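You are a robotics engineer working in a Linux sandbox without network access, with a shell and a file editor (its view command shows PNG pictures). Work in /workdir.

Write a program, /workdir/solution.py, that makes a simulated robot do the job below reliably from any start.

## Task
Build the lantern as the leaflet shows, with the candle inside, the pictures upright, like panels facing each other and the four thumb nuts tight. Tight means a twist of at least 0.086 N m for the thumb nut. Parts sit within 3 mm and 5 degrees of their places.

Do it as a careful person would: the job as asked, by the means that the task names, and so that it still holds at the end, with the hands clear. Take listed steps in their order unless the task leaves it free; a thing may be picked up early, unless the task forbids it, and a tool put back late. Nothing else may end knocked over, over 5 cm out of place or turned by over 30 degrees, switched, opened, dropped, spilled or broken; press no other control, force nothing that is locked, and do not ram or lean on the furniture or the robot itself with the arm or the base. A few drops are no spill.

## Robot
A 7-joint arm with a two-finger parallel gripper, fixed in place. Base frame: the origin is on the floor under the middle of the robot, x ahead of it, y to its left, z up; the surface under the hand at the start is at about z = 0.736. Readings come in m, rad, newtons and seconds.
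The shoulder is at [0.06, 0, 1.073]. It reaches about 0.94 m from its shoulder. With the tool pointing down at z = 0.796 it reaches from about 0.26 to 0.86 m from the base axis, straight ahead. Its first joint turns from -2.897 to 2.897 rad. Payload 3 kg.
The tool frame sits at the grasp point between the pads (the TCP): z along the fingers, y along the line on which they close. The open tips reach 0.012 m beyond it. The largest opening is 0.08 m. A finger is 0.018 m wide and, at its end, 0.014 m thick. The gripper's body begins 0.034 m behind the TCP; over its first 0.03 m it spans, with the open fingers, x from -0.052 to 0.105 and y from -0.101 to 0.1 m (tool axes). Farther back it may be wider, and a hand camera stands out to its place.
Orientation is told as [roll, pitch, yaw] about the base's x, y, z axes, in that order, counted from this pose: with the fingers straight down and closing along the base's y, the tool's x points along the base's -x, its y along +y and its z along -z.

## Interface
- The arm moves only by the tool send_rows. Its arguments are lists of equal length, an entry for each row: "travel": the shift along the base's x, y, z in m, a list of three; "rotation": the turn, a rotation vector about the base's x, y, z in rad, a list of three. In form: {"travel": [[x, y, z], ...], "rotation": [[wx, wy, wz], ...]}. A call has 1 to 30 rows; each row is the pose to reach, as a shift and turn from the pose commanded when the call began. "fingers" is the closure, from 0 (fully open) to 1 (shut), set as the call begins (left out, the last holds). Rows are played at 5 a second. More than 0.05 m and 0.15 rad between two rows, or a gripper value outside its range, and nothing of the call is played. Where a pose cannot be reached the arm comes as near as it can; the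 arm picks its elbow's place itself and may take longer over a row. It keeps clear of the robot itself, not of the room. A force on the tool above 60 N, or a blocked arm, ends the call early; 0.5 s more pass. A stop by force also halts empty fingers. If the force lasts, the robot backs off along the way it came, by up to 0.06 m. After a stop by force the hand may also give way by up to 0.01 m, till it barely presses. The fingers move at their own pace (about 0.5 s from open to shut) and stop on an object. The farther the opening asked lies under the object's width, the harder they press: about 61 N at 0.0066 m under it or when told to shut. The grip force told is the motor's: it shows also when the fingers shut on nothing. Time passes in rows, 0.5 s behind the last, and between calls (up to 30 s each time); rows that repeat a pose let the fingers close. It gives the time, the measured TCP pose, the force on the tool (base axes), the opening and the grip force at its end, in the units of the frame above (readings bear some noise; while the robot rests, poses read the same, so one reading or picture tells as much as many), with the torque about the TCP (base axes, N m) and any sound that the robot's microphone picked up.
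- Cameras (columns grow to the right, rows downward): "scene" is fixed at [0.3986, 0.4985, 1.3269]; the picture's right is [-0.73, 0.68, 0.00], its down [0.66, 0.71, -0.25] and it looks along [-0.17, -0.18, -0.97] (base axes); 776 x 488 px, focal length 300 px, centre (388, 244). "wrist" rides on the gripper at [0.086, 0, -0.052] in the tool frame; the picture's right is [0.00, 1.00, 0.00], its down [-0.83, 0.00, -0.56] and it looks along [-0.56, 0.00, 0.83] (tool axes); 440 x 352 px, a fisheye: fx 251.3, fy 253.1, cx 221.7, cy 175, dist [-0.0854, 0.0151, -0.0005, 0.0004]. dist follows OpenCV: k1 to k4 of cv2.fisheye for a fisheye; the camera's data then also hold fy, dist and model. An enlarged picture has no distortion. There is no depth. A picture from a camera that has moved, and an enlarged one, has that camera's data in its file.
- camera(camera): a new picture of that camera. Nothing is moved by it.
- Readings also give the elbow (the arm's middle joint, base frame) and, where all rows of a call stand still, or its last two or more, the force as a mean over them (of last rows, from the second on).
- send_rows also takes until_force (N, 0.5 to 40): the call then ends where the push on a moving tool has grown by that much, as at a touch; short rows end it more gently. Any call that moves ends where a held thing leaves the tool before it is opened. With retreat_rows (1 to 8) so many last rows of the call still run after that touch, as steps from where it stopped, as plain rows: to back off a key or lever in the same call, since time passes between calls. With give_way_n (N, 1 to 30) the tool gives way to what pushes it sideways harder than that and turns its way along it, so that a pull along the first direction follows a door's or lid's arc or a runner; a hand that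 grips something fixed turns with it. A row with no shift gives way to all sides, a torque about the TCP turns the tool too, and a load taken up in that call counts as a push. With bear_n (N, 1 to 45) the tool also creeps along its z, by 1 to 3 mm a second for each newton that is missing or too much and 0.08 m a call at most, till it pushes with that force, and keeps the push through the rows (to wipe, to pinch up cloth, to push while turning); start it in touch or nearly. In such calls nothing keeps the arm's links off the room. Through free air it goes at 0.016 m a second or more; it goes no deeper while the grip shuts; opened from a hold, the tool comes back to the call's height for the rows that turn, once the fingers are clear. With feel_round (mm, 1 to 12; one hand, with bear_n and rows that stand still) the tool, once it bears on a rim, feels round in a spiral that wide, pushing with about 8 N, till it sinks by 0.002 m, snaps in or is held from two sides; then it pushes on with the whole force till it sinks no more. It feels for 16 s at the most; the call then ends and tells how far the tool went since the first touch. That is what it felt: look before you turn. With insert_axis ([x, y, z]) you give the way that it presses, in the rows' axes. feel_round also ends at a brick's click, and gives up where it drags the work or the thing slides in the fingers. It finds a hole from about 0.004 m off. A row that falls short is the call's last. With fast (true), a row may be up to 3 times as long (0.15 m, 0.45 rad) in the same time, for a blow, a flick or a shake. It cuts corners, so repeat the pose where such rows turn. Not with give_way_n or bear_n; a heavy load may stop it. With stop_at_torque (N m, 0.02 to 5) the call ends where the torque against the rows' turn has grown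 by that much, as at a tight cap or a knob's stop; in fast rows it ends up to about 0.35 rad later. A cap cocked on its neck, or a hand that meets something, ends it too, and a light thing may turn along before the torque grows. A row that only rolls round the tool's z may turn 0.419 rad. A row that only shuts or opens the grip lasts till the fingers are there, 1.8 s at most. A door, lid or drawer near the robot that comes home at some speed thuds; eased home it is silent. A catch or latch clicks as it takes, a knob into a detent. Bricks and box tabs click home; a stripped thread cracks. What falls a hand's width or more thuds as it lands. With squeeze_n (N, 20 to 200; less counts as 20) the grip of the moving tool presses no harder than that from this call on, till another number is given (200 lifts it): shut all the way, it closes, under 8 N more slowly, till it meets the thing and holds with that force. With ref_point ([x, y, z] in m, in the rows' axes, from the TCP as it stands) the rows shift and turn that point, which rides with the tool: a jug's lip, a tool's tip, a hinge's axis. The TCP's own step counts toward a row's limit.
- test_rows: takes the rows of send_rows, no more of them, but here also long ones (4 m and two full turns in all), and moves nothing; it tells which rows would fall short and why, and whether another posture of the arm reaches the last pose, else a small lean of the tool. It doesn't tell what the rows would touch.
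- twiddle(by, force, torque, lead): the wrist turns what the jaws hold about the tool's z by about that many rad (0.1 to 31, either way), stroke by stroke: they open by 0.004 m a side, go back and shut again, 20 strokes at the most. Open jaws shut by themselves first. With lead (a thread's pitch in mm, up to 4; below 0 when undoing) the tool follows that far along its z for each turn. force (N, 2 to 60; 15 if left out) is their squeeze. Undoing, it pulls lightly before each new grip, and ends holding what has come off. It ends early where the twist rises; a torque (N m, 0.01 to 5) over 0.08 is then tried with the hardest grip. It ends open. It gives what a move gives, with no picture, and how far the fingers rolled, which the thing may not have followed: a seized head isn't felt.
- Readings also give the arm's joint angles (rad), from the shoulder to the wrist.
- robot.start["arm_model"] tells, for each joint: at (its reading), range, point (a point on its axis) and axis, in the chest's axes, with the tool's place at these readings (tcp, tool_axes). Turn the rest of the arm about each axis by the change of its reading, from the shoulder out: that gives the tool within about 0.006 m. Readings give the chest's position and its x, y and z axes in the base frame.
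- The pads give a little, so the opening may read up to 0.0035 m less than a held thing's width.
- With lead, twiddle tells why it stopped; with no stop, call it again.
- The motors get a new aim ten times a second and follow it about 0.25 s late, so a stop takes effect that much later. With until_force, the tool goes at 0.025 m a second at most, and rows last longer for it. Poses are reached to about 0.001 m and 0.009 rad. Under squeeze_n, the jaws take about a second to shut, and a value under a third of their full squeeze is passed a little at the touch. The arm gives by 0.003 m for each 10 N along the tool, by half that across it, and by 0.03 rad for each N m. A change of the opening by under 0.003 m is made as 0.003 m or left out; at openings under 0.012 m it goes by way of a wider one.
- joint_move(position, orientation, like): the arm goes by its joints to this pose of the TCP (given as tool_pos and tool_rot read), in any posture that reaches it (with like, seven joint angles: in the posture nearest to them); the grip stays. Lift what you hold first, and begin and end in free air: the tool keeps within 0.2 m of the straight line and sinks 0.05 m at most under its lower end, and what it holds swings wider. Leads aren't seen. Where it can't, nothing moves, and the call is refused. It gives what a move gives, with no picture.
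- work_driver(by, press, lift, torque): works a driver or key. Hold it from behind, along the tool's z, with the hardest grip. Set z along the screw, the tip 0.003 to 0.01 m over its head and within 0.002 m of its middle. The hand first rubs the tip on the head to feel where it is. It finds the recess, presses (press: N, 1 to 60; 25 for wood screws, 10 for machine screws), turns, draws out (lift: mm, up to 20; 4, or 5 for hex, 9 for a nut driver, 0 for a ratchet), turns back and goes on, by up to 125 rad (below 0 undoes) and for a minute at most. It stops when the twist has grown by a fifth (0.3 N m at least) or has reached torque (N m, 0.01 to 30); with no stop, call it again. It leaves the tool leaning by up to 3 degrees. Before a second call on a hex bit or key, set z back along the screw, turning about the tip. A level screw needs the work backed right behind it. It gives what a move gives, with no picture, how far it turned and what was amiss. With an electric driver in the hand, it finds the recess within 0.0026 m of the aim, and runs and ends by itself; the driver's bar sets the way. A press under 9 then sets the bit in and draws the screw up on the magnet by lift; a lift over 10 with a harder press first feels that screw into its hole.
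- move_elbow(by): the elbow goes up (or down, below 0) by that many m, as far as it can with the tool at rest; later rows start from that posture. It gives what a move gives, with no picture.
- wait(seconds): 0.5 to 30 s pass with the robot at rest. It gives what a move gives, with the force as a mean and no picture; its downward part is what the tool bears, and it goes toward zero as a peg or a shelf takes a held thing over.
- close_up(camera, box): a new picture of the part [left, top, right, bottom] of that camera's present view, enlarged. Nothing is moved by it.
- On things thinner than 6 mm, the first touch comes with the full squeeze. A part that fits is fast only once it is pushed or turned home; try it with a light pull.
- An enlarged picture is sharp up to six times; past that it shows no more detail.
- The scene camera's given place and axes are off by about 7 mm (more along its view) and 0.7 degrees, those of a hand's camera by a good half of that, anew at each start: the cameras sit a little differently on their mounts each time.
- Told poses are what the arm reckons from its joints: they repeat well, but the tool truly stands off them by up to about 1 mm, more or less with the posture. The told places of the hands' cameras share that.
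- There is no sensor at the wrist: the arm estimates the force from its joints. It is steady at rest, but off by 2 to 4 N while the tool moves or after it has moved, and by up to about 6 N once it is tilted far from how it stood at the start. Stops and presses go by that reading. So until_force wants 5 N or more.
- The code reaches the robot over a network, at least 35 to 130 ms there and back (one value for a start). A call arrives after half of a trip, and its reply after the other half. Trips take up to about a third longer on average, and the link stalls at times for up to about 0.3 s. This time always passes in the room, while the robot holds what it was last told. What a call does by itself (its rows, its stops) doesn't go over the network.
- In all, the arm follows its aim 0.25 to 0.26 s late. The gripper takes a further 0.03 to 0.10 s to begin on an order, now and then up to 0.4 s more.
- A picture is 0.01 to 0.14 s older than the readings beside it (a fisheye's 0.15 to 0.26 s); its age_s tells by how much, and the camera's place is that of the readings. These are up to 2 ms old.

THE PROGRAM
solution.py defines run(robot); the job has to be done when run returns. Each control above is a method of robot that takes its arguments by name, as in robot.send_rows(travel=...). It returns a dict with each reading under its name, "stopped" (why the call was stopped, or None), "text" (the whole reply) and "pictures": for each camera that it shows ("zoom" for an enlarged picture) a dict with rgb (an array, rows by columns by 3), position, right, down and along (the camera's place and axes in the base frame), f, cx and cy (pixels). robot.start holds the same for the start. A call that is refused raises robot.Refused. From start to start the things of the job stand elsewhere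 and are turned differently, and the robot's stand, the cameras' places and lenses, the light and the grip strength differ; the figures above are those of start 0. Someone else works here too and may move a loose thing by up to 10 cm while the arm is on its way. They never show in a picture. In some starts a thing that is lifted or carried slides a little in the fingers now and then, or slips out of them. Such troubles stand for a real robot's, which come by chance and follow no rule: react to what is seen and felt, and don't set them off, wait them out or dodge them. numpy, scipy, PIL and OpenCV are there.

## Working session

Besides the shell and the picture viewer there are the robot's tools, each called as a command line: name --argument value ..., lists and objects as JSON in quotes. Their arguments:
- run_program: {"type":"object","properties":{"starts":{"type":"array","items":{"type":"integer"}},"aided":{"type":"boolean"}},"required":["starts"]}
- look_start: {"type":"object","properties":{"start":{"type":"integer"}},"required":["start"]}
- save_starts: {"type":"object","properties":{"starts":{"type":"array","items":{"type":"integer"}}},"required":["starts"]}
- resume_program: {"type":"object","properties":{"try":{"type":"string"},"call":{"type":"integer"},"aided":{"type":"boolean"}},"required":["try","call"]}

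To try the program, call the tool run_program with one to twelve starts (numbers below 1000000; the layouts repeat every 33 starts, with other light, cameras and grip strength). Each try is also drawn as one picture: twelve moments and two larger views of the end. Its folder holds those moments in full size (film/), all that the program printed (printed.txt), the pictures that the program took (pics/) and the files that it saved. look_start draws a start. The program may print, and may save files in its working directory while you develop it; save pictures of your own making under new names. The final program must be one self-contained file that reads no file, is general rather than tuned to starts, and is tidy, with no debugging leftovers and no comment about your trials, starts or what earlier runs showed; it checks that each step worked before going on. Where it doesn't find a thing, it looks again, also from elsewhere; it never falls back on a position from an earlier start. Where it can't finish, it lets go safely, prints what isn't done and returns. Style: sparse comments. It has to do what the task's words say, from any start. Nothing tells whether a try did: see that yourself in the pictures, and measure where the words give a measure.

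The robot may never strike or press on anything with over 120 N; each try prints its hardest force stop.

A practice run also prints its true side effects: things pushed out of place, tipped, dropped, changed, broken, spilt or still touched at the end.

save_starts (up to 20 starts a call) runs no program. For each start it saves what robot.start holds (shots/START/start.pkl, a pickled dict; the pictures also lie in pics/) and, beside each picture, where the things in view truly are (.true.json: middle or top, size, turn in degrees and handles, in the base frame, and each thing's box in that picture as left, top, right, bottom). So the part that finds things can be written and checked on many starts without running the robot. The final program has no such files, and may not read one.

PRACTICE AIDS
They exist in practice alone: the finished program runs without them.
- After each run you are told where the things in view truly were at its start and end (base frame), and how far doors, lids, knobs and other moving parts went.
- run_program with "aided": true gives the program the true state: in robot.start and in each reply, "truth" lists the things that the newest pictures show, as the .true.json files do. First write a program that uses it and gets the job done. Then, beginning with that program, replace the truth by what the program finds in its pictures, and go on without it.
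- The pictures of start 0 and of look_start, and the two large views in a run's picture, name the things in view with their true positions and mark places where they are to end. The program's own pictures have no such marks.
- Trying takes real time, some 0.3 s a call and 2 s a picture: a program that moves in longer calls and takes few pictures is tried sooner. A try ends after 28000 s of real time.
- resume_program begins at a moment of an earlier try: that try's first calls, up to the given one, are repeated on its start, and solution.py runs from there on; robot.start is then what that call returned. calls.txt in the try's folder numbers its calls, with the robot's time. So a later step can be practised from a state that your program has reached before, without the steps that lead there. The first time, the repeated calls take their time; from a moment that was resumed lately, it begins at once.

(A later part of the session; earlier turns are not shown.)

```bash
cd /workdir && wc -l src/*.py && cat src/10_geom.py src/20_arm.py
```

```text
  110 src/10_geom.py
  271 src/20_arm.py
  210 src/25_fit.py
  114 src/27_parts.py
   50 src/30_calib.py
   80 src/35_hunt.py
  116 src/40_room.py
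  283 src/45_scene.py
  250 src/50_hand.py
   55 src/55_site.py
  260 src/60_build.py
 1799 total
import contextlib
import copy
import itertools
from functools import cache, cached_property

import cv2
import numpy as np
from scipy import ndimage
from scipy.optimize import least_squares
from scipy.spatial import ConvexHull, cKDTree
from scipy.spatial.transform import Rotation

UP = np.array([0.0, 0.0, 1.0])
QUARTER = np.pi / 2


class Trouble(Exception):
    """A step did not work out."""


# ---------------------------------------------------------------- geometry

def unit(v):
    v = np.asarray(v, float)
    return v / (np.linalg.norm(v, axis=-1, keepdims=True) + 1e-12)


def norm(v):
    return np.sqrt(np.square(v).sum(-1))


def wrap(angle, period=2 * np.pi):
    return (angle + period / 2) % period - period / 2


def turn(vector):
    return cv2.Rodrigues(np.asarray(vector, float))[0]


def turn_of(matrix):
    return Rotation.from_matrix(matrix).as_rotvec()


def heading(angle):
    return np.array([np.cos(angle), np.sin(angle), 0.0])


def bearing(v):
    return np.arctan2(v[1], v[0])


def swing(a, b):
    """The shortest turn that takes direction a to direction b, as a rotation vector."""
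    axis = np.cross(a, b)
    return unit(axis) * np.arctan2(norm(axis), np.dot(a, b))


def grid(*axes):
    return np.stack(np.meshgrid(*axes, indexing="ij"), -1).reshape(-1, len(axes)).astype(float)


class Pose:
    def __init__(self, p=(0, 0, 0), R=None):
        self.p = np.array(p, float)
        self.R = np.eye(3) if R is None else np.array(R, float)

    def __matmul__(self, other):
        R = self.R @ other.R
        return Pose(self.out(other.p), 1.5 * R - 0.5 * R @ R.T @ R)  # keeps long products orthonormal

    def out(self, points):
        return np.asarray(points, float) @ self.R.T + self.p

    def into(self, points):
        return (np.asarray(points, float) - self.p) @ self.R

    def inv(self):
        return Pose(-self.p @ self.R, self.R.T)

    def shifted(self, d):
        return Pose(self.p + d, self.R)

    def raised(self, dz):
        return self.shifted(UP * dz)

    def at_height(self, z):
        return self.raised(z - self.p[2])

    def turned(self, vector, about=None):
        about = self.p if about is None else about
        R = turn(vector)
        return Pose(about + R @ (self.p - about), R @ self.R)

    @property
    def axis(self):
        return self.R[:, 2]

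    @property
    def yaw(self):
        return bearing(self.R[:, 0])

    @property
    def tilt(self):
        return np.arccos(np.clip(self.R[2, 2], -1, 1))


def upright(p, yaw=0.0):
    return Pose(p, turn(UP * yaw))


# ---------------------------------------------------------------- arm and hand camera

SHOULDER = np.array([0.06, 0.0, 1.073])
TOOL_DOWN = np.diag([-1.0, 1.0, -1.0])
UPPER_ARM, FOREARM = 0.3266, 0.3928
ROLL_MIDDLE, ROLL_HALF = 0.785, 2.86
MOUNT = Pose([0.0862, 0, -0.0525], turn([0, -0.5969, 0]) @ turn(UP * QUARTER))


def tool_pose(p, yaw, lean=(0, 0, 0)):
    """The hand camera looks along yaw; lean is a rotation vector that tips the tool."""
    return Pose(p, turn(lean) @ turn(UP * yaw) @ TOOL_DOWN)


def middle_yaw(place):
    return bearing(place - SHOULDER) + ROLL_MIDDLE


def yaw_and_lean(tool):
    """Inverse of tool_pose, with the yaw on the branch that the last joint can reach."""
    lean = swing(-UP, tool.axis)
    yaw, middle = bearing(-(turn(-lean) @ tool.R)[:, 0]), middle_yaw(tool.p)
    return middle + wrap(yaw - middle), lean


def posture(tool):
    """With the elbow up: the wrist's frame, the elbow, the last joint's angle from mid range and the forearm's twist."""
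    flange = tool.out([0, 0, -0.207])
    side = unit(flange - SHOULDER + 0.01 * UP)
    for _ in range(4):
        side = unit(side - (side @ tool.axis) * tool.axis)
        wrist, roll = flange - 0.088 * side, np.arctan2(-side @ tool.R[:, 1], -side @ tool.R[:, 0])
        span = wrist - SHOULDER
        ahead, length = heading(bearing(span)), np.clip(norm(span), 0.1, UPPER_ARM + FOREARM - 1e-4)
        dip = np.arccos((FOREARM ** 2 + length ** 2 - UPPER_ARM ** 2) / (2 * FOREARM * length))
        slope = np.arctan2(span[2], span @ ahead) - dip
        forearm = np.cos(slope - 0.212) * ahead + np.sin(slope - 0.212) * UP
        over = unit(UP - forearm[2] * forearm + 0.05 * ahead)
        straight = forearm @ tool.axis > 0.96
        side = over if straight else forearm
    elbow = wrist - FOREARM * (np.cos(slope) * ahead + np.sin(slope) * UP)
    twist = 0 if straight else np.arctan2(abs(ahead[0] * tool.axis[1] - ahead[1] * tool.axis[0]), -over @ tool.axis)
    hinge = unit(np.cross(flange - wrist, tool.axis))
    return Pose(wrist, np.c_[forearm, hinge, np.cross(forearm, hinge)]), elbow, wrap(roll - ROLL_MIDDLE), twist


def effort(tool):
    """Grows from zero as the arm nears its limits, and is infinite beyond them."""
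    wrist, _, roll, twist = posture(tool)
    stretch, roll_limit = norm(wrist.p - SHOULDER), ROLL_HALF - 0.12 if tool.axis[2] < -0.94 else 1.8
    if not 0.24 < stretch < 0.712 or abs(roll) > roll_limit or twist > 1.8 or norm((tool.p - SHOULDER)[:2]) < 0.29:
        return np.inf
    return 10 * max(0, stretch - 0.675, 0.35 - stretch) + max(0, abs(roll) - roll_limit + 0.45) + max(0, twist - 1.5)


def within_reach(tool):
    for _ in range(3):
        excess = norm(posture(tool)[0].p - SHOULDER) - 0.716
        if excess > 0:
            tool = tool.shifted(-excess * heading(bearing(tool.p - SHOULDER)))
    return tool


def between(start, goal, step):
    """Poses that lead from start to goal, gently at both ends."""
    (yaw0, lean0), (yaw1, lean1) = yaw_and_lean(start), yaw_and_lean(goal)
    angle = np.hypot(yaw1 - yaw0, norm(lean1 - lean0))
    count = int(1.4 * max(norm(goal.p - start.p) / step, angle / 0.12)) + 1
    times = np.arange(1, count + 1) / count
    return [within_reach(tool_pose(start.p + t * (goal.p - start.p), yaw0 + t * (yaw1 - yaw0), lean0 + t * (lean1 - lean0)))
            for t in times - 0.08 * np.sin(2 * np.pi * times)]


class View:
    """A pinhole picture with the pose of its camera."""

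    def __init__(self, picture, correction=Pose()):
        self.rgb = np.ascontiguousarray(picture["rgb"], np.uint8)
        self.f = picture["f"]
        self.centre = np.array([picture["cx"], picture["cy"]]) - 0.5
        axes = np.array([picture["right"], picture["down"], picture["along"]]).T
        self.told = Pose(picture["position"], Rotation.from_matrix(axes).as_matrix())
        self.eye = self.told @ correction
        self.tool = self.told @ MOUNT.inv()
        self.opening = 0.08

    def project(self, points):
        c = self.eye.into(points)
        return c[..., :2] / np.maximum(c[..., 2:], 1e-3) * self.f + self.centre

    def rays(self, pixels):
        flat = (np.asarray(pixels, float) - self.centre) / self.f
        return unit(np.concatenate([flat, np.ones_like(flat[..., :1])], -1)) @ self.eye.R.T

    def on_level(self, pixels, z):
        rays = self.rays(pixels)
        return self.eye.p + rays * (z - self.eye.p[2]) / np.minimum(rays[..., 2:], -1e-3)

    def covers(self, pixels, margin=1):
        return np.all((pixels >= margin) & (pixels <= np.array(self.rgb.shape[1::-1]) - 1 - margin), -1)

    def colours(self, points):
        column, row = np.moveaxis(np.clip(np.rint(self.project(points)), 0, len(self.rgb) - 1).astype(int), -1, 0)
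        return self.smooth[row, column]

    def in_hand(self):
        """The same picture, placed in the tool's frame."""
        view = copy.copy(self)
        view.eye, view.tool = self.tool.inv() @ self.eye, Pose()
        return view

    @cached_property
    def smooth(self):
        return cv2.GaussianBlur(self.rgb.astype(np.float32), (0, 0), 0.9)

    @cached_property
    def edges(self):
        """Edge points to a fraction of a pixel, and the angles of their normals."""
        image = np.sqrt(self.smooth + 60)
        gx, gy = cv2.Scharr(image, -1, 1, 0) / 32, cv2.Scharr(image, -1, 0, 1) / 32
        xx, xy, yy = (gx * gx).sum(2), (gx * gy).sum(2), (gy * gy).sum(2)
        strength = np.sqrt((xx + yy + np.hypot(xx - yy, 2 * xy)) / 2)
        at = np.argwhere(strength > max(0.04, 3.3 * np.percentile(strength, 25))).T
        peak, angle = strength[tuple(at)], np.arctan2(2 * xy, xx - yy)[tuple(at)] / 2
        step = np.array([np.sin(angle), np.cos(angle)])
        ahead, behind = (ndimage.map_coordinates(strength, at + s * step, order=1, cval=99) for s in (1, -1))
        keep = (peak > ahead) & (peak >= behind)
        ridges = np.zeros(strength.shape, np.uint8)
        ridges[tuple(at[:, keep])] = 1
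        chain = cv2.connectedComponents(ridges)[1][tuple(at)]
        keep &= np.bincount(chain, peak)[chain] > 0.7
        shift = (ahead - behind)[keep] / (2 * (2 * peak - ahead - behind)[keep])
        return (at[:, keep] + shift * step[:, keep]).T[:, ::-1], angle[keep]

    @cached_property
    def edge_maps(self):
        """For eight directions, each pixel's distance to the nearest such edge point and its number."""
        pixels, angle = self.edges
        column, row = np.rint(pixels).astype(int).T
        distance, number = [], []
        for direction in np.arange(8) * np.pi / 8:
            chosen = np.flatnonzero(np.abs(wrap(angle - direction, np.pi)) < 0.4)
            owner = np.full(self.rgb.shape[:2], -1, np.int32)
            owner[row[chosen], column[chosen]] = chosen
            far, label = cv2.distanceTransformWithLabels(np.uint8(owner < 0), cv2.DIST_L2, 5, labelType=cv2.DIST_LABEL_PIXEL)
            distance.append(np.minimum(far, 999).astype(np.float16))
            number.append(np.r_[0, owner[owner >= 0]].astype(np.uint16)[label])
        return np.array(distance), np.array(number)


class Arm:
    def __init__(self, robot):
        self.robot, self.failures = robot, (Trouble, robot.Refused)
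        self.lens = robot.start["pictures"]["wrist"]
        self.correction = Pose()
        self.note(robot.start)
        self.aim = self.tool

    def note(self, reply):
        self.reply = reply
        self.tool = Pose(reply["tool_pos"], Rotation.from_euler("xyz", reply["tool_rot"]).as_matrix() @ TOOL_DOWN)
        self.opening = reply["grip_width"]

    def rows(self, poses):
        return dict(travel=[(q.p - self.aim.p).tolist() for q in poses],
                    rotation=[turn_of(q.R @ self.aim.R.T).tolist() for q in poses])

    def play(self, poses, **options):
        """Tells whether the arm met something on the way."""
        for i in range(0, len(poses), 30):
            batch = poses[i:i + 30]
            self.note(self.robot.send_rows(**self.rows(batch), **options))
            if self.reply["stopped"] or "leant" in self.reply["text"]:
                self.aim = self.tool
                return True
            self.aim = batch[-1]
        return False

    def move(self, *goals, step=0.04, rest=0, **options):
        poses = [pose for a, b in zip((self.aim,) + goals, goals) for pose in between(a, b, step)]
        return self.play(poses + poses[-1:] * rest, **options)

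    def glide(self, *goals, step=0.04, rest=4):
        """Moves through free air and comes to rest."""
        stopped = self.move(*goals, step=step, rest=rest)
        if not stopped and (norm(self.tool.p - self.aim.p) > 0.0025 or norm(turn_of(self.tool.R @ self.aim.R.T)) > 0.025):
            self.aim = self.locate()
            stopped = self.move(goals[-1], rest=4)
        if stopped:
            raise Trouble("the arm was stopped on its way")

    def align(self, goal, point=(0, 0, 0), tolerance=0.0008):
        """Tries aims near the goal and keeps the one that puts this point of the tool best."""
        tried = []
        self.glide(goal, step=0.02)
        twist = turn_of(goal.R @ self.locate().R.T)
        if norm(twist) > 0.0075:
            self.glide(self.aim.turned(0.8 * twist), rest=8)
            self.locate()
        for gain in (1, 0.6, 0.6, 0.6, None):
            miss = self.tool.out(point) - goal.out(point)
            tried.append((norm(miss * [1, 1, 0.2]), self.aim))
            if tried[-1][0] < tolerance:
                return
            self.glide(self.aim.shifted(-gain * miss) if gain else min(tried, key=lambda t: t[0])[1])
            self.locate()

    def lower(self, z, force=9):
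        """Goes straight down to about that height and tells how far it was held back."""
        drop = round(self.tool.p[2] - z, 3)
        start, z = self.aim, self.tool.p[2] - drop
        touched = self.move(start.raised(-drop), step=0.02, rest=3, until_force=force)
        short = self.locate().p[2] - z
        if touched or short > 0.0009:
            self.move(start.raised(round(short, 3) - drop), rest=2)
            self.locate()
        return short

    def wiggle(self, radius):
        """Rubs the held part round in a spiral while it presses lightly."""
        start = self.aim
        spiral = [start.shifted(radius * t ** 0.5 * heading(5 * np.pi * t) - 0.0013 * UP) for t in np.linspace(0, 1, 21)]
        self.play(spiral + spiral[:1] * 3)
        self.locate()

    def twiddle(self, by, force, torque, lead):
        """Turns what is between the jaws and tells whether that torque was reached."""
        self.note(self.robot.twiddle(by=float(by), force=force, torque=torque, lead=float(np.sign(by)) * lead * 1000))
        self.aim = self.locate()
        return "torque asked" in (self.reply["stopped"] or "")

    def raise_elbow(self):
        if norm(self.reply["elbow"] - posture(self.tool)[1]) > 0.1:
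            with contextlib.suppress(self.robot.Refused):
                self.note(self.robot.move_elbow(by=0.2))

    def open_to(self, width):
        self.move(self.aim, rest=2, fingers=max(0, 1 - width / 0.08))

    def shut(self, squeeze):
        self.move(self.aim, rest=5, fingers=1, squeeze_n=squeeze)

    def lens_pixel(self, flat):
        radius = norm(flat) + 1e-9
        angle = np.arctan(radius)
        bent = angle * (1 + sum(k * angle ** (2 * i + 2) for i, k in enumerate(self.lens["dist"])))
        return flat * bent / radius * [self.lens["f"], self.lens["fy"]] + [self.lens["cx"], self.lens["cy"]]

    def shoot(self, box):
        reply = self.robot.close_up(camera="wrist", box=[int(b) for b in box])
        view = View(reply["pictures"]["zoom"], self.correction)
        view.opening = self.opening
        self.tool = view.tool
        return view

    def locate(self):
        """A picture tells the tool's pose more finely than the readings do."""
        return self.shoot([180, 120, 260, 200]).tool

    def look(self, points, margin=0.01):
        """An enlarged picture of the hand camera that shows these points."""
        c = (self.tool @ MOUNT @ self.correction).into(np.atleast_2d(points))
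        depth = np.maximum(c[:, 2:], 0.03)
        low, high = ((c[:, :2] - margin) / depth).min(0), ((c[:, :2] + margin) / depth).max(0)
        middle, half = (low + high) / 2, np.maximum((high - low) / 2, 0.14)
        k = np.array([self.lens_pixel(middle + half * s) for s in grid([-1, 1], [-1, 1])])
        left, top = np.clip([k[:2, 0].max(), k[::2, 1].max()], 0, [400, 312])
        right, bottom = np.clip([k[2:, 0].min(), k[1::2, 1].min()], [left + 30, top + 30], [440, 352])
        return self.shoot(np.round([left, top, right, bottom]))
```

```bash
cd /workdir && cat src/25_fit.py src/27_parts.py src/30_calib.py
```

```text
# ---------------------------------------------------------------- shapes and their fit to pictures

STIFFNESS = 8
SQUARE = np.array([[1, 1, 0], [-1, 1, 0], [-1, -1, 0], [1, -1, 0]], float)


def circle(radius, z, count=24):
    return np.array([radius * heading(a) + z * UP for a in np.arange(count) * 2 * np.pi / count])


class Shape:
    """Sampled edges, turned surfaces with moving outlines, and convex solids that hide things."""

    def __init__(self, spacing):
        self.spacing = spacing
        self.points, self.tangents = np.zeros((0, 3)), np.zeros((0, 3))
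        self.turned = np.zeros((0, 5))
        self.solids = []

    def line(self, a, b, spacing=None):
        a, b = np.array(a, float), np.array(b, float)
        count = max(2, round(norm(b - a) / (spacing or self.spacing)))
        self.points = np.vstack([self.points, a + np.outer((np.arange(count) + 0.5) / count, b - a)])
        self.tangents = np.vstack([self.tangents, np.tile(unit(b - a), (count, 1))])

    def loop(self, corners, spacing=None):
        for a, b in zip(corners, np.roll(corners, -1, 0)):
            self.line(a, b, spacing)

    def ring(self, radius, z, count, at=(0, 0, 0)):
        self.points = np.vstack([self.points, circle(radius, z, count) + at])
        self.tangents = np.vstack([self.tangents, np.cross(UP, circle(1, 0, count))])

    def solid(self, corners):
        self.solids.append((np.array(corners), np.unique(ConvexHull(corners).equations.round(7), axis=0)))

    def block(self, low, high):
        self.solid(grid(*zip(low, high)))

    def box(self, half, height, at=Pose()):
        foot, top = at.out(SQUARE * half), at.out(SQUARE * half + UP * height)
        self.loop(top)
        self.loop(foot)
        for a, b in zip(foot, top):
            self.line(a, b)
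        self.solid(np.vstack([foot, top]))
        return self

    def lathe(self, profile, at=(0, 0, 0), spacing=None):
        for (r0, z0), (r1, z1) in zip(profile, profile[1:]):
            count = round((z1 - z0) / (spacing or self.spacing))
            for t in (np.arange(count) + 0.5) / max(count, 1):
                row = [at[0], at[1], z0 + t * (z1 - z0), r0 + t * (r1 - r0), (r1 - r0) / (z1 - z0)]
                self.turned = np.vstack([self.turned, row])
        self.solid(np.vstack([circle(r, z, 16) for r, z in profile]) + at)

    @cached_property
    def corners(self):
        return np.vstack([corners for corners, _ in self.solids])

    @cached_property
    def middle(self):
        return (self.corners.min(0) + self.corners.max(0)) / 2

    def outline(self, eye):
        centre, radius, slope = self.turned[:, :3], self.turned[:, 3:4], self.turned[:, 4:]
        sight = (eye - centre) * [1, 1, 0]
        cosine = (radius + slope * (eye[2] - centre[:, 2:])) / (norm(sight)[:, None] + 1e-9)
        seen = np.abs(cosine[:, 0]) < 0.95
        points, tangents = [self.points], [self.tangents]
        for side in (1, -1):
            outward = cosine * unit(sight) + side * np.sqrt(np.abs(1 - cosine ** 2)) * np.cross(UP, unit(sight))
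            points.append((centre + radius * outward)[seen])
            tangents.append(unit(UP + slope * outward)[seen])
        return np.vstack(points), np.vstack(tangents)

    def holds(self, point, margin):
        return any((planes[:, :3] @ point + planes[:, 3]).max() < margin for _, planes in self.solids)

    def hides(self, points, eye, margin):
        hidden = np.zeros(len(points), bool)
        for _, planes in self.solids:
            start = points @ planes[:, :3].T + planes[:, 3] - margin
            rate = (eye - points) @ planes[:, :3].T + 1e-12
            cut = -start / rate
            hidden |= np.where(rate < 0, cut, 0).max(1, initial=0) < np.where(rate > 0, cut, 1).min(1, initial=1)
        return hidden


def finger_shape():
    shape = Shape(0)
    shape.block([-0.009, 0, -0.006], [0.009, 0.0125, 0.0122])
    shape.solid(np.vstack([grid([-0.0105, 0.0105], [0.007, 0.015], [0.003]), grid([-0.0105, 0.0105], [0.012, 0.027], [-0.02, -0.04])]))
    return shape


FINGER = finger_shape()


def in_sight(view, points, others=()):
    """Which points lie in the picture, behind neither the hand nor the other (shape, pose) pairs."""
    seen = view.covers(view.project(points), 3)
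    local, eye = view.tool.into(points), view.tool.into(view.eye.p)
    seen &= local[:, 2] - eye[2] > 0.33 * (eye[0] - local[:, 0])
    gap = np.array([0, view.opening / 2, 0])
    for mirror in ([1, 1, 1], [1, -1, 1]):
        seen[seen] = ~FINGER.hides(local[seen] * mirror - gap, eye * mirror - gap, 0.0008)
    for shape, pose in others:
        seen[seen] = ~shape.hides(pose.into(points[seen]), pose.into(view.eye.p), 0.0005)
    return seen


def freedoms(x=0.0, y=0.0, z=0.0, rx=0.0, ry=0.0, rz=0.0):
    """How far a thing may be shifted and turned, along the axes that its pose is given in."""
    sizes = np.array([x, y, z, rx, ry, rz])
    return np.diag(sizes)[sizes > 0]


def turning(axes, angle):
    return np.c_[0 * axes, angle * axes]


class Trace:
    """A shape's visible edge samples in one view."""

    def __init__(self, shape, pose, view, others):
        eye = pose.into(view.eye.p)
        points, tangents = shape.outline(eye)
        seen = ~shape.hides(points, eye, -0.00005) & in_sight(view, pose.out(points), others)
        seen &= norm(np.cross(tangents, unit(points - eye))) > 0.2
        self.view, self.points, self.tangents = view, points[seen], tangents[seen]

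    def place(self, pose, free, pivot):
        view, world = self.view, pose.out(self.points)
        self.pixels = view.project(world)
        self.normals = unit(view.project(pose.out(self.points + 1e-5 * self.tangents)) - self.pixels) @ [[0, 1], [-1, 0]]
        self.bins = np.rint(bearing(self.normals.T) * 8 / np.pi).astype(int) % 8
        self.scale = view.f / view.eye.into(world)[:, 2]
        flow = free[:, None, :3] + np.cross(free[:, None, 3:], self.points - pivot)
        self.flow = (view.project(pose.out(self.points + 1e-3 * flow)) - self.pixels) * 1e3

    def look_up(self, table, pixels):
        column, row = np.moveaxis(np.clip(np.rint(pixels), 0, table.shape[1] - 1).astype(np.int32), -1, 0)
        return table[self.bins, row, column]

    def votes(self, steps, tolerance):
        distance = self.look_up(self.view.edge_maps[0], self.pixels + np.tensordot(steps, self.flow, 1))
        return np.maximum(0, 1 - distance / (1.5 + tolerance * self.scale)).sum(-1)

    def misses(self):
        offset = self.view.edges[0][self.look_up(self.view.edge_maps[1], self.pixels)] - self.pixels
        across = np.sum(offset * self.normals, 1)
        return across, np.maximum(np.abs(across), norm(offset) - 1.5)


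def best_of(fits):
    return max(fits, key=lambda result: result[1], default=(None, 0.0))


def fit(shape, pose, views, free, others=(), pivot=(0, 0, 0), step=None, tries=4):
    """The pose within the given freedoms that best explains the edges seen, and the share it explains."""
    pivot, free = np.array(pivot, float), np.c_[free[:, :3] @ pose.R, free[:, 3:] @ pose.R]
    step = step or min(0.0015, shape.spacing / 2)

    def moved(start, amounts):
        twist = amounts @ free
        return start @ Pose().turned(twist[3:], pivot).shifted(twist[:3])

    def traces_at(at):
        return [t for t in (Trace(shape, at, view, others) for view in views) if len(t.points) and len(t.view.edges[1])]

    def refine(amounts):
        at = moved(pose, amounts)
        traces = traces_at(at)
        if sum(len(t.points) for t in traces) < 8:
            return at, 0.0
        for tolerance in step * np.array([1.2, 1.2, 0.8, 0.5, 0.3, 0.2, 0.2]):
            matrix, vector, hits = np.eye(len(free)) * STIFFNESS, -STIFFNESS * amounts, []
            for t in traces:
                t.place(at, free, pivot)
                across, distance = t.misses()
                weight = np.maximum(0, 1 - (distance / (1.3 + tolerance * t.scale)) ** 2) ** 2
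                slope = np.sum(t.flow * t.normals, 2)
                matrix += (slope * weight) @ slope.T
                vector += (slope * weight) @ across
                hits.extend(weight)
            change = np.linalg.solve(matrix, vector)
            at, amounts = moved(at, change), amounts + change
        return at, sum(hits) / max(len(hits), 24)

    traces = traces_at(pose)
    if not traces:
        return pose, 0.0
    lever = np.vstack([t.points for t in traces]) - pivot
    spans = np.array([np.percentile(norm(f[:3] + np.cross(f[3:], lever)), 80) for f in free])
    while np.prod(2 * np.rint(spans / step) + 1) > 30000:
        step *= 1.15
    steps = grid(*[np.linspace(-1, 1, 2 * n + 1) * (n > 0) for n in np.rint(spans / step).astype(int)])
    votes = np.zeros(len(steps))
    for t in traces:
        t.place(pose, free, pivot)
        votes += np.concatenate([t.votes(steps[i:i + 2000], step) for i in range(0, len(steps), 2000)])
    results = []
    while len(results) < tries and votes.max() >= 0:
        best = steps[votes.argmax()]
        results.append(refine(best))
        votes[norm((steps - best) * spans) < 1.9 * step] = -1
    return best_of(results)


# ---------------------------------------------------------------- the parts, each with its origin under its middle

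PLATE, SEAT, STUD_FOOT, ROD_TOP = 0.024, 0.020, 0.153, 0.162
RODS = SQUARE * 0.052
POST_LENGTH, PANEL_HEIGHT, ROOF_PLATE, BOARD = 0.125, 0.12, 0.008, 0.008
POST_TOP = SEAT + POST_LENGTH
ROOF_TOP = POST_TOP + ROOF_PLATE
PANEL_HALF = np.array([0.045, 0.0015, 0])
NUT_RADIUS, NUT_BODY = 0.0088, 0.016


def base_shape():
    shape = Shape(0.008).box(0.07, PLATE)
    shape.ring(0.02, PLATE, 32)
    for rod in RODS:
        shape.loop(rod + SQUARE * 0.0106 + UP * PLATE, 0.004)
        shape.lathe([(0.0028, PLATE), (0.0028, 0.152)], rod)
        shape.lathe([(0.003, 0.152), (0.003, 0.161), (0.002, ROD_TOP)], rod, 0.003)
        shape.ring(0.002, ROD_TOP, 10, rod)
    return shape


def stud_shape():
    shape = Shape(0.001)
    shape.lathe([(0.003, -0.008), (0.003, -0.001), (0.002, 0)])
    shape.ring(0.002, 0, 12)
    return shape


def post_shape():
    shape = Shape(0.012)
    side = [[0.01, -0.01, 0], [0.01, -0.0021, 0], [0.0058, -0.0021, 0], [0.0058, 0.0021, 0], [0.01, 0.0021, 0]]
    section = np.vstack([upright([0, 0, 0], k * QUARTER).out(side) for k in range(4)])
    for z in (0, POST_LENGTH):
        shape.loop(section + UP * z, 0.002)
        shape.ring(0.0033, z, 16)
    for corner in section[np.abs(section).max(1) > 0.009]:
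        shape.line(corner, corner + UP * POST_LENGTH)
    shape.block([-0.0058, -0.0058, 0], [0.0058, 0.0058, POST_LENGTH])
    for corner in SQUARE:
        shape.block(corner * 0.0021, corner * 0.01 + UP * POST_LENGTH)
    return shape


def panel_shape():
    shape = Shape(0.005).box(PANEL_HALF, PANEL_HEIGHT)
    for corner in grid([-PANEL_HALF[0], PANEL_HALF[0]], [0.001], [0, PANEL_HEIGHT]):
        shape.line(corner, corner * [1, -1, 1], 0.0002)
    return shape


def roof_shape(foot):
    shape, top = Shape(0.006).box(0.07, ROOF_PLATE, Pose(UP * foot)), foot + ROOF_PLATE
    for rod in RODS:
        shape.ring(0.0036, top, 16, rod)
    shape.ring(0.036, top, 24)
    shape.solid(np.vstack([circle(0.035, top, 12), circle(0.008, top + 0.012, 12)]))
    shape.lathe(np.add([(0.01, 0.019), (0.012, 0.021), (0.012, 0.034), (0.01, 0.037)], (0, top)), spacing=0.006)
    return shape


def lantern_shape():
    shape = roof_shape(POST_TOP).box(0.07, PLATE)
    shape.block([-0.062, -0.062, PLATE], [0.062, 0.062, POST_TOP])
    return shape


def candle_shape():
    shape = Shape(0.004)
    shape.lathe([(0.0191, 0), (0.0191, 0.048)])
    for radius, z, count in (0.0191, 0, 32), (0.0191, 0.0485, 24), (0.016, 0.0497, 16):
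        shape.ring(radius, z, count)
    shape.lathe([(0.002, 0.046), (0.0044, 0.0536), (0.001, 0.066)], spacing=0.003)
    return shape


def pads_shape(opening):
    shape = Shape(0.0005)
    edges = [(0.0095, -0.005), (0.0095, 0.0095)], [(0.001, 0.0099), (0.0135, 0.01)], [(0.001, -0.0054), (0.0135, -0.0054)]
    for side, ends in itertools.product((1, -1), edges):
        shape.line(*[[0.00875, side * (opening / 2 + y), z] for y, z in ends])
    return shape


def nut_shape():
    shape = Shape(0.0015)
    shape.lathe([(NUT_RADIUS, 0), (NUT_RADIUS, NUT_BODY), (0.004, 0.021)])
    shape.lathe([(0.004, 0.021), (0.002, 0.024)])
    for radius, z, count in (NUT_RADIUS, 0, 32), (0.0032, 0, 10), (NUT_RADIUS, NUT_BODY, 16), (0.002, 0.024, 10):
        shape.ring(radius, z, count)
    return shape


SLOT, RACK_ROWS = 0.025, np.arange(4) * 0.045 - 0.0675
RACK_POSTS = [Pose([-0.067, y, BOARD]) for y in RACK_ROWS]
RACK_PANELS = [Pose([0.035, y + 0.0005, BOARD], turn([0.033, 0, 0])) for y in RACK_ROWS]


def rack_shape(filled):
    shape = Shape(0.012).box(0.09, BOARD)
    for post, panel in zip(RACK_POSTS, RACK_PANELS):
        shape.block(panel.p - [0.04, 0.009, 0], panel.p + [0.04, 0.009, SLOT])
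        shape.block(post.p - [0.003, 0.003, 0], post.p + [0.003, 0.003, SLOT])
        if filled:
            shape.box(0.01, POST_LENGTH, post)
            shape.box(PANEL_HALF, PANEL_HEIGHT, panel)
    return shape


BASE, POST, ROOF, CANDLE, NUT = base_shape(), post_shape(), roof_shape(0), candle_shape(), nut_shape()
STUD, PANEL, LANTERN = stud_shape(), panel_shape(), lantern_shape()
RACK, FULL_RACK = rack_shape(False), rack_shape(True)


# ---------------------------------------------------------------- camera calibration

def feature_pairs(views):
    """Matched features of all pairs of views, as view numbers and rays in the camera's axes."""
    sift = cv2.SIFT_create(700, contrastThreshold=0.015, enable_precise_upscale=True)
    found, index, rays = [], [], []
    for view in views:
        keys, codes = sift.detectAndCompute(cv2.cvtColor(view.rgb, cv2.COLOR_RGB2GRAY), None)
        found.append((view.rays(np.reshape([k.pt for k in keys], (-1, 2))) @ view.eye.R, codes))
    for i, j in itertools.combinations(range(len(views)), 2):
        if norm(views[i].eye.p - views[j].eye.p) > 0.05 and min(len(found[i][0]), len(found[j][0])) > 5:
            for best, second in cv2.BFMatcher().knnMatch(found[i][1], found[j][1], k=2):
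                if best.distance < 0.75 * second.distance:
                    index.append((i, j))
                    rays.append((found[i][0][best.queryIdx], found[j][0][best.trainIdx]))
    return np.array(index, int).reshape(-1, 2), np.reshape(rays, (-1, 2, 3))


def sight_pads(view, correction):
    """The middle of the finger pads in the tool's frame, and the weighted ray on which the camera sees it."""
    pads, view = pads_shape(view.opening), view.in_hand()
    view.eye, view.opening, middle = MOUNT @ correction, 0.08, pads.points.mean(0)
    seen, share = fit(pads, Pose(), [view], freedoms(0.003, 0.002, 0.004), step=0.0005, tries=8)
    return middle, unit(view.eye.into(seen.out(middle))) * (share > 0.6) / 5e-5


def calibrate(views, pads_view):
    """The camera's offset from its told mount, and the points that the views have in common."""
    index, rays = feature_pairs(views)
    places, axes = np.array([v.told.p for v in views])[index], np.array([v.told.R for v in views])[index]

    def meet(x):
        start, way = places + axes @ x[:3], np.einsum("nkij,nkj->nki", axes, rays @ turn(x[3:]).T)
        normal, apart = np.cross(way[:, 0], way[:, 1]), start[:, 1] - start[:, 0]
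        depth = np.sum(np.cross(apart, way[:, 1]) * normal, 1) / (norm(normal) ** 2 + 1e-9)
        return np.sum(apart * unit(normal), 1), depth, start[:, 0] + depth[:, None] * way[:, 0]

    x, pads, pads_ray = np.zeros(6), np.zeros(3), np.zeros(3)
    for gate in (0.025, 0.008, 0.003, 0.0015, 0.0012):
        miss, depth, _ = meet(x)
        good = (np.abs(miss) < gate) & (depth > 0.12) & (depth < 0.8)
        if good.sum() < 60:
            raise Trouble("the hand camera could not be calibrated")
        if gate < 0.0015:
            pads, pads_ray = sight_pads(pads_view, Pose(x[:3], turn(x[3:])))
        x = least_squares(lambda y: np.r_[np.arcsinh(meet(y)[0][good] / gate * 4),
                                          np.cross(turn(y[3:]) @ pads_ray, MOUNT.into(pads) - y[:3])], x, x_scale=0.001).x
    return Pose(x[:3], turn(x[3:])), meet(x)[2][good]
```

```bash
cd /workdir && cat src/35_hunt.py src/40_room.py
```

```text
# ---------------------------------------------------------------- finding things anywhere on the table

CELL, DIRECTIONS = 0.002, 12


def disc(radius):
    size = 2 * round(radius / CELL) + 1
    return cv2.getStructuringElement(cv2.MORPH_ELLIPSE, (size, size))


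class Chart:
    """A square grid over a part of the table."""

    def __init__(self, middle, half):
        self.corner, self.size = middle[:2] - half, round(2 * half / CELL)

    def cells(self, points):
        return np.clip(np.rint((points[..., :2] - self.corner) / CELL), 0, self.size - 1).astype(np.int32)

    def read(self, layer, points):
        cells = self.cells(points)
        return layer[..., cells[..., 1], cells[..., 0]]

    def points(self, z):
        steps = np.arange(self.size) * CELL
        return grid(self.corner[1] + steps, self.corner[0] + steps, [z])[:, [1, 0, 2]]

    def layer(self, values):
        return np.reshape(values, (self.size, self.size) + np.shape(values)[1:])

    def blank(self):
        return np.zeros((self.size, self.size), np.float32)

    def patch(self, corners):
        return cv2.fillConvexPoly(self.blank(), cv2.convexHull(self.cells(corners)), 1)

    def edge_evidence(self, views, z):
        """For each direction and cell, the share of the views that show a level edge at that height."""
        total, cover = np.zeros((DIRECTIONS, self.size, self.size), np.float32), self.blank()
        for view in views:
            pixels, angle = view.edges
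            points = view.on_level(pixels, z)
            along = bearing((view.on_level(pixels + np.c_[-np.sin(angle), np.cos(angle)], z) - points).T)
            for k in range(DIRECTIONS):
                cells, marks = self.cells(points[np.abs(wrap(along - k * np.pi / DIRECTIONS, np.pi)) < 0.27]), self.blank()
                marks[cells[:, 1], cells[:, 0]] = 1
                total[k] += np.minimum(1, 2.5 * cv2.GaussianBlur(marks, (0, 0), 0.9))
            cover += self.patch(view.on_level(grid([0, len(view.rgb)], [0, len(view.rgb)]), z))
        total /= np.maximum(cover, 0.7 * cover.max() + 1e-3)
        return [layer - cv2.blur(layer, (7, 7)) for layer in total]


def hunt(shape, resting, period, views, chart, z, count):
    """Likely poses of a thing that rests like that and looks the same after a turn by period."""
    eye = resting.into(resting.p + UP * 10)
    points, tangents = shape.outline(eye)
    seen = ~shape.hides(points, eye, -0.00005) & (np.abs(tangents @ resting.R[2]) < 0.6)
    chosen = np.flatnonzero(seen)[::1 + seen.sum() // 200]
    points, tangents = resting.out(points[chosen]), tangents[chosen] @ resting.R.T
    levels = np.rint(points[:, 2] / 0.004)
    evidence = {level: chart.edge_evidence(views, z + points[levels == level, 2].mean())
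                for level in set(levels) if np.mean(levels == level) > 0.1}
    pad = int(norm(points[:, :2]).max() / CELL) + 2
    inner = chart.size - 2 * pad
    best, best_yaw = chart.blank(), chart.blank()
    for yaw in np.arange(0, period, 1.8 / pad):
        R, score = turn(UP * yaw), np.zeros((inner, inner), np.float32)
        directions = np.rint(bearing(R @ tangents.T) * DIRECTIONS / np.pi).astype(int) % DIRECTIONS
        for (x, y, _), direction, level in zip(np.rint(points @ R.T / CELL).astype(int) + pad, directions, levels):
            if level in evidence:
                score += evidence[level][direction][y:y + inner, x:x + inner]
        score = np.pad(score, pad)
        best_yaw[score > best] = yaw
        best = np.maximum(best, score)
    peaks = np.flatnonzero((best == cv2.dilate(best, disc(0.012))) & (best > 0))
    places = chart.points(z)
    peaks = peaks[np.argsort(-best.flat[peaks])[:count]]
    return [upright(places[i], best_yaw.flat[i]) @ resting for i in peaks]


# ---------------------------------------------------------------- obstacles

CLUTTER_HEIGHT, LEAFLET_HEIGHT = 0.06, 0.275
MARGINS = np.array([0.002, 0.004, 0.008, 0.014, 0.022, 0.034])


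def top_view(chart, views, z, known):
    """The median colour of each cell where no known thing hides it."""
    points, stack = chart.points(z), []
    for view in views:
        picture = view.smooth.copy()
        finger = FINGER.corners + [0, view.opening / 2, 0]
        solids = [view.tool.out(finger), view.tool.out(finger * [1, -1, 1])]
        for corners in solids + [pose.out(corners) for shape, pose in known for corners, _ in shape.solids]:
            outline = cv2.convexHull(np.int32(np.clip(view.project(corners), -2000, 2000)))
            cv2.fillConvexPoly(picture, outline, [np.nan] * 3)
            cv2.polylines(picture, [outline], True, [np.nan] * 3, 9)
        stack.append(cv2.remap(picture, np.float32(chart.layer(view.project(points))), None, cv2.INTER_NEAREST,
                               borderValue=[np.nan] * 3))
    stack = np.sort(stack, 0)
    return np.take_along_axis(stack, np.isfinite(stack).sum(0)[None] // 2, 0)[0]


def large_parts(mask, area):
    _, label, stats, _ = cv2.connectedComponentsWithStats(np.uint8(mask), connectivity=4)
    return (stats[label, cv2.CC_STAT_AREA] * CELL ** 2 > area) & (label > 0)


def morph(mask, operation, radius):
    return cv2.morphologyEx(np.uint8(mask), operation, disc(radius)) > 0


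def table_and_clutter(chart, views, z, known):
    """Each cell's distance from the table's edge, and a mask of the things that are not part of the kit."""
    colour = np.log(top_view(chart, views, z, known) + 8)
    tone = np.dstack([colour[..., 0] - colour[..., 1], colour[..., 2] - colour[..., 1], colour.mean(2) / 3])
    slope = norm(np.dstack(np.gradient(cv2.GaussianBlur(tone, (3, 3), 0.7), axis=(0, 1))))
    under = morph(sum(chart.patch(pose.out(shape.corners)) for shape, pose in known), cv2.MORPH_DILATE, 0.012)
    plain = large_parts(morph((slope < 0.022) | under, cv2.MORPH_OPEN, 0.004), 0.006)
    wood = np.nanmedian(tone[plain & morph(under, cv2.MORPH_DILATE, 0.03)], 0)
    wooden = large_parts(morph((norm((tone - wood)[..., :2]) < 0.1) | under, cv2.MORPH_OPEN, 0.004), 0.02) & ~under
    hull = cv2.approxPolyDP(cv2.convexHull(np.float32(chart.points(z)[wooden.ravel(), :2])), 0.003, True)[:, 0]
    sides = [(a, (b - a) @ [[0, 1], [-1, 0]]) for a, b in zip(hull, np.roll(hull, -1, 0))]
    start, inward = max(sides, key=lambda side: norm(side[1]) * (side[0] @ side[1] > 0))
    inland = chart.layer((chart.points(z)[:, :2] - start) @ unit(inward))
    return inland, morph(morph((inland > 0.02) & ~plain, cv2.MORPH_OPEN, 0.008), cv2.MORPH_CLOSE, 0.014)


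def leaflet_heights(chart, points, rack):
    """The leaflet is the sloping plane through most of the points behind the rack."""
    local = rack.into(points)
    points, best = points[(local[:, 2] > 0.01) & (norm(local[:, :2]) > 0.1) & (local[:, 1] > 0)], []
    for a, b, c in points[np.random.default_rng(0).integers(max(len(points), 1), size=(300 * (len(points) > 0), 3))]:
        normal = unit(np.cross(b - a, c - a))
        if 0.1 < abs(normal[2]) < 0.8:
            best = max(best, points[np.abs((points - a) @ normal) < 0.002], key=len)
    if len(best) < 40:
        raise Trouble("the leaflet was not found")
    slope = np.linalg.lstsq(best * [1, 1, 0] + UP, best[:, 2] - rack.p[2], rcond=None)[0]
    return np.float32(chart.layer(np.clip(chart.points(1) @ slope + 0.004, 0, LEAFLET_HEIGHT)))


def box_points(low, high, spacing):
    points = grid(*[np.linspace(a, b, int((b - a) / spacing) + 2) for a, b in zip(low, high)])
    return points[np.any(np.isclose(points, low) | np.isclose(points, high), 1)]


FINGER_POINTS = np.vstack([box_points([-0.009, 0, -0.004], [0.009, 0.014, 0.012], 0.005),
                           box_points([-0.0105, 0.004, -0.014], [0.0105, 0.021, -0.004], 0.006),
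                           box_points([-0.0105, 0.008, -0.034], [0.0105, 0.027, -0.014], 0.007)])
HAND_POINTS = np.vstack([box_points([-0.021, -0.102, -0.055], [0.021, 0.102, -0.034], 0.008),
                         box_points([-0.032, -0.104, -0.125], [0.032, 0.104, -0.055], 0.009),
                         box_points([0.071, -0.014, -0.093], [0.106, 0.014, -0.055], 0.008),
                         box_points([0.032, -0.006, -0.093], [0.071, 0.006, -0.06], 0.008),
                         box_points([-0.052, -0.017, -0.088], [-0.032, 0.017, -0.053], 0.008),
                         box_points([-0.03, -0.09, -0.17], [0.03, 0.09, -0.125], 0.015),
                         *[circle(0.045, z, 30) for z in np.arange(-0.115, -0.18, -0.012)],
                         *[circle(0.06, z, 20) for z in np.arange(-0.18, -0.3, -0.02)]])
FOREARM_POINTS = np.vstack([*[circle(0.062 if y < 0.08 else 0.052, y)[:, [0, 2, 1]] for y in np.linspace(-0.06, 0.148, 15)],
                            *[circle(0.06, x)[:, ::-1] for x in np.arange(-0.05, -0.33, -0.015)],
                            *[circle(0.048, x)[:, ::-1] + [0, 0.1 + 0.3 * x, 0] for x in np.arange(-0.03, -0.24, -0.015)]])
FIRST_FINGER_POINT = len(FOREARM_POINTS) + len(HAND_POINTS)


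def robot_points(tool, opening):
    finger = FINGER_POINTS + [0, opening / 2, 0]
    return np.vstack([posture(tool)[0].out(FOREARM_POINTS), tool.out(np.vstack([HAND_POINTS, finger, finger * [1, -1, 1]]))])


class Room:
    """A height map of the table with all that stands on it, grown by each of the margins."""

    def __init__(self, chart, z, fixed, things):
        self.chart, self.z, self.heights = chart, z, fixed.copy()
        for corners in [pose.out(corners) for shape, pose in things for corners, _ in shape.solids]:
            self.heights = np.maximum(self.heights, chart.patch(corners) * np.float32(corners[:, 2].max() - z))
        tops = np.where(self.heights > 0, self.heights, np.float32(-1))
        self.layers = np.array([cv2.dilate(tops, disc(m)) + np.float32(z + 0.7 * m) for m in MARGINS])

    @property
    def gaps(self):
        return cv2.distanceTransform(np.uint8(self.heights == 0), cv2.DIST_L2, 5) * CELL

    def clearance(self, tool, opening, load=np.zeros((0, 3))):
        points = np.vstack([robot_points(tool, opening), tool.out(load)])
        low = points[points[:, 2] < self.z + LEAFLET_HEIGHT + 0.02]
        clear = np.all(self.chart.read(self.layers, low) < low[:, 2], 1)
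        return min(MARGINS[clear].max(initial=0), points[:FIRST_FINGER_POINT, 2].min() - self.z)

    def brushing(self, tool, opening):
        """The share of the fingers that may touch something; all of them if the rest of the robot would."""
        points = robot_points(tool, opening)
        inside = np.maximum(self.chart.read(self.layers[0], points), self.z) > points[:, 2]
        return 1 if inside[:FIRST_FINGER_POINT].any() else inside[FIRST_FINGER_POINT:].mean()
```

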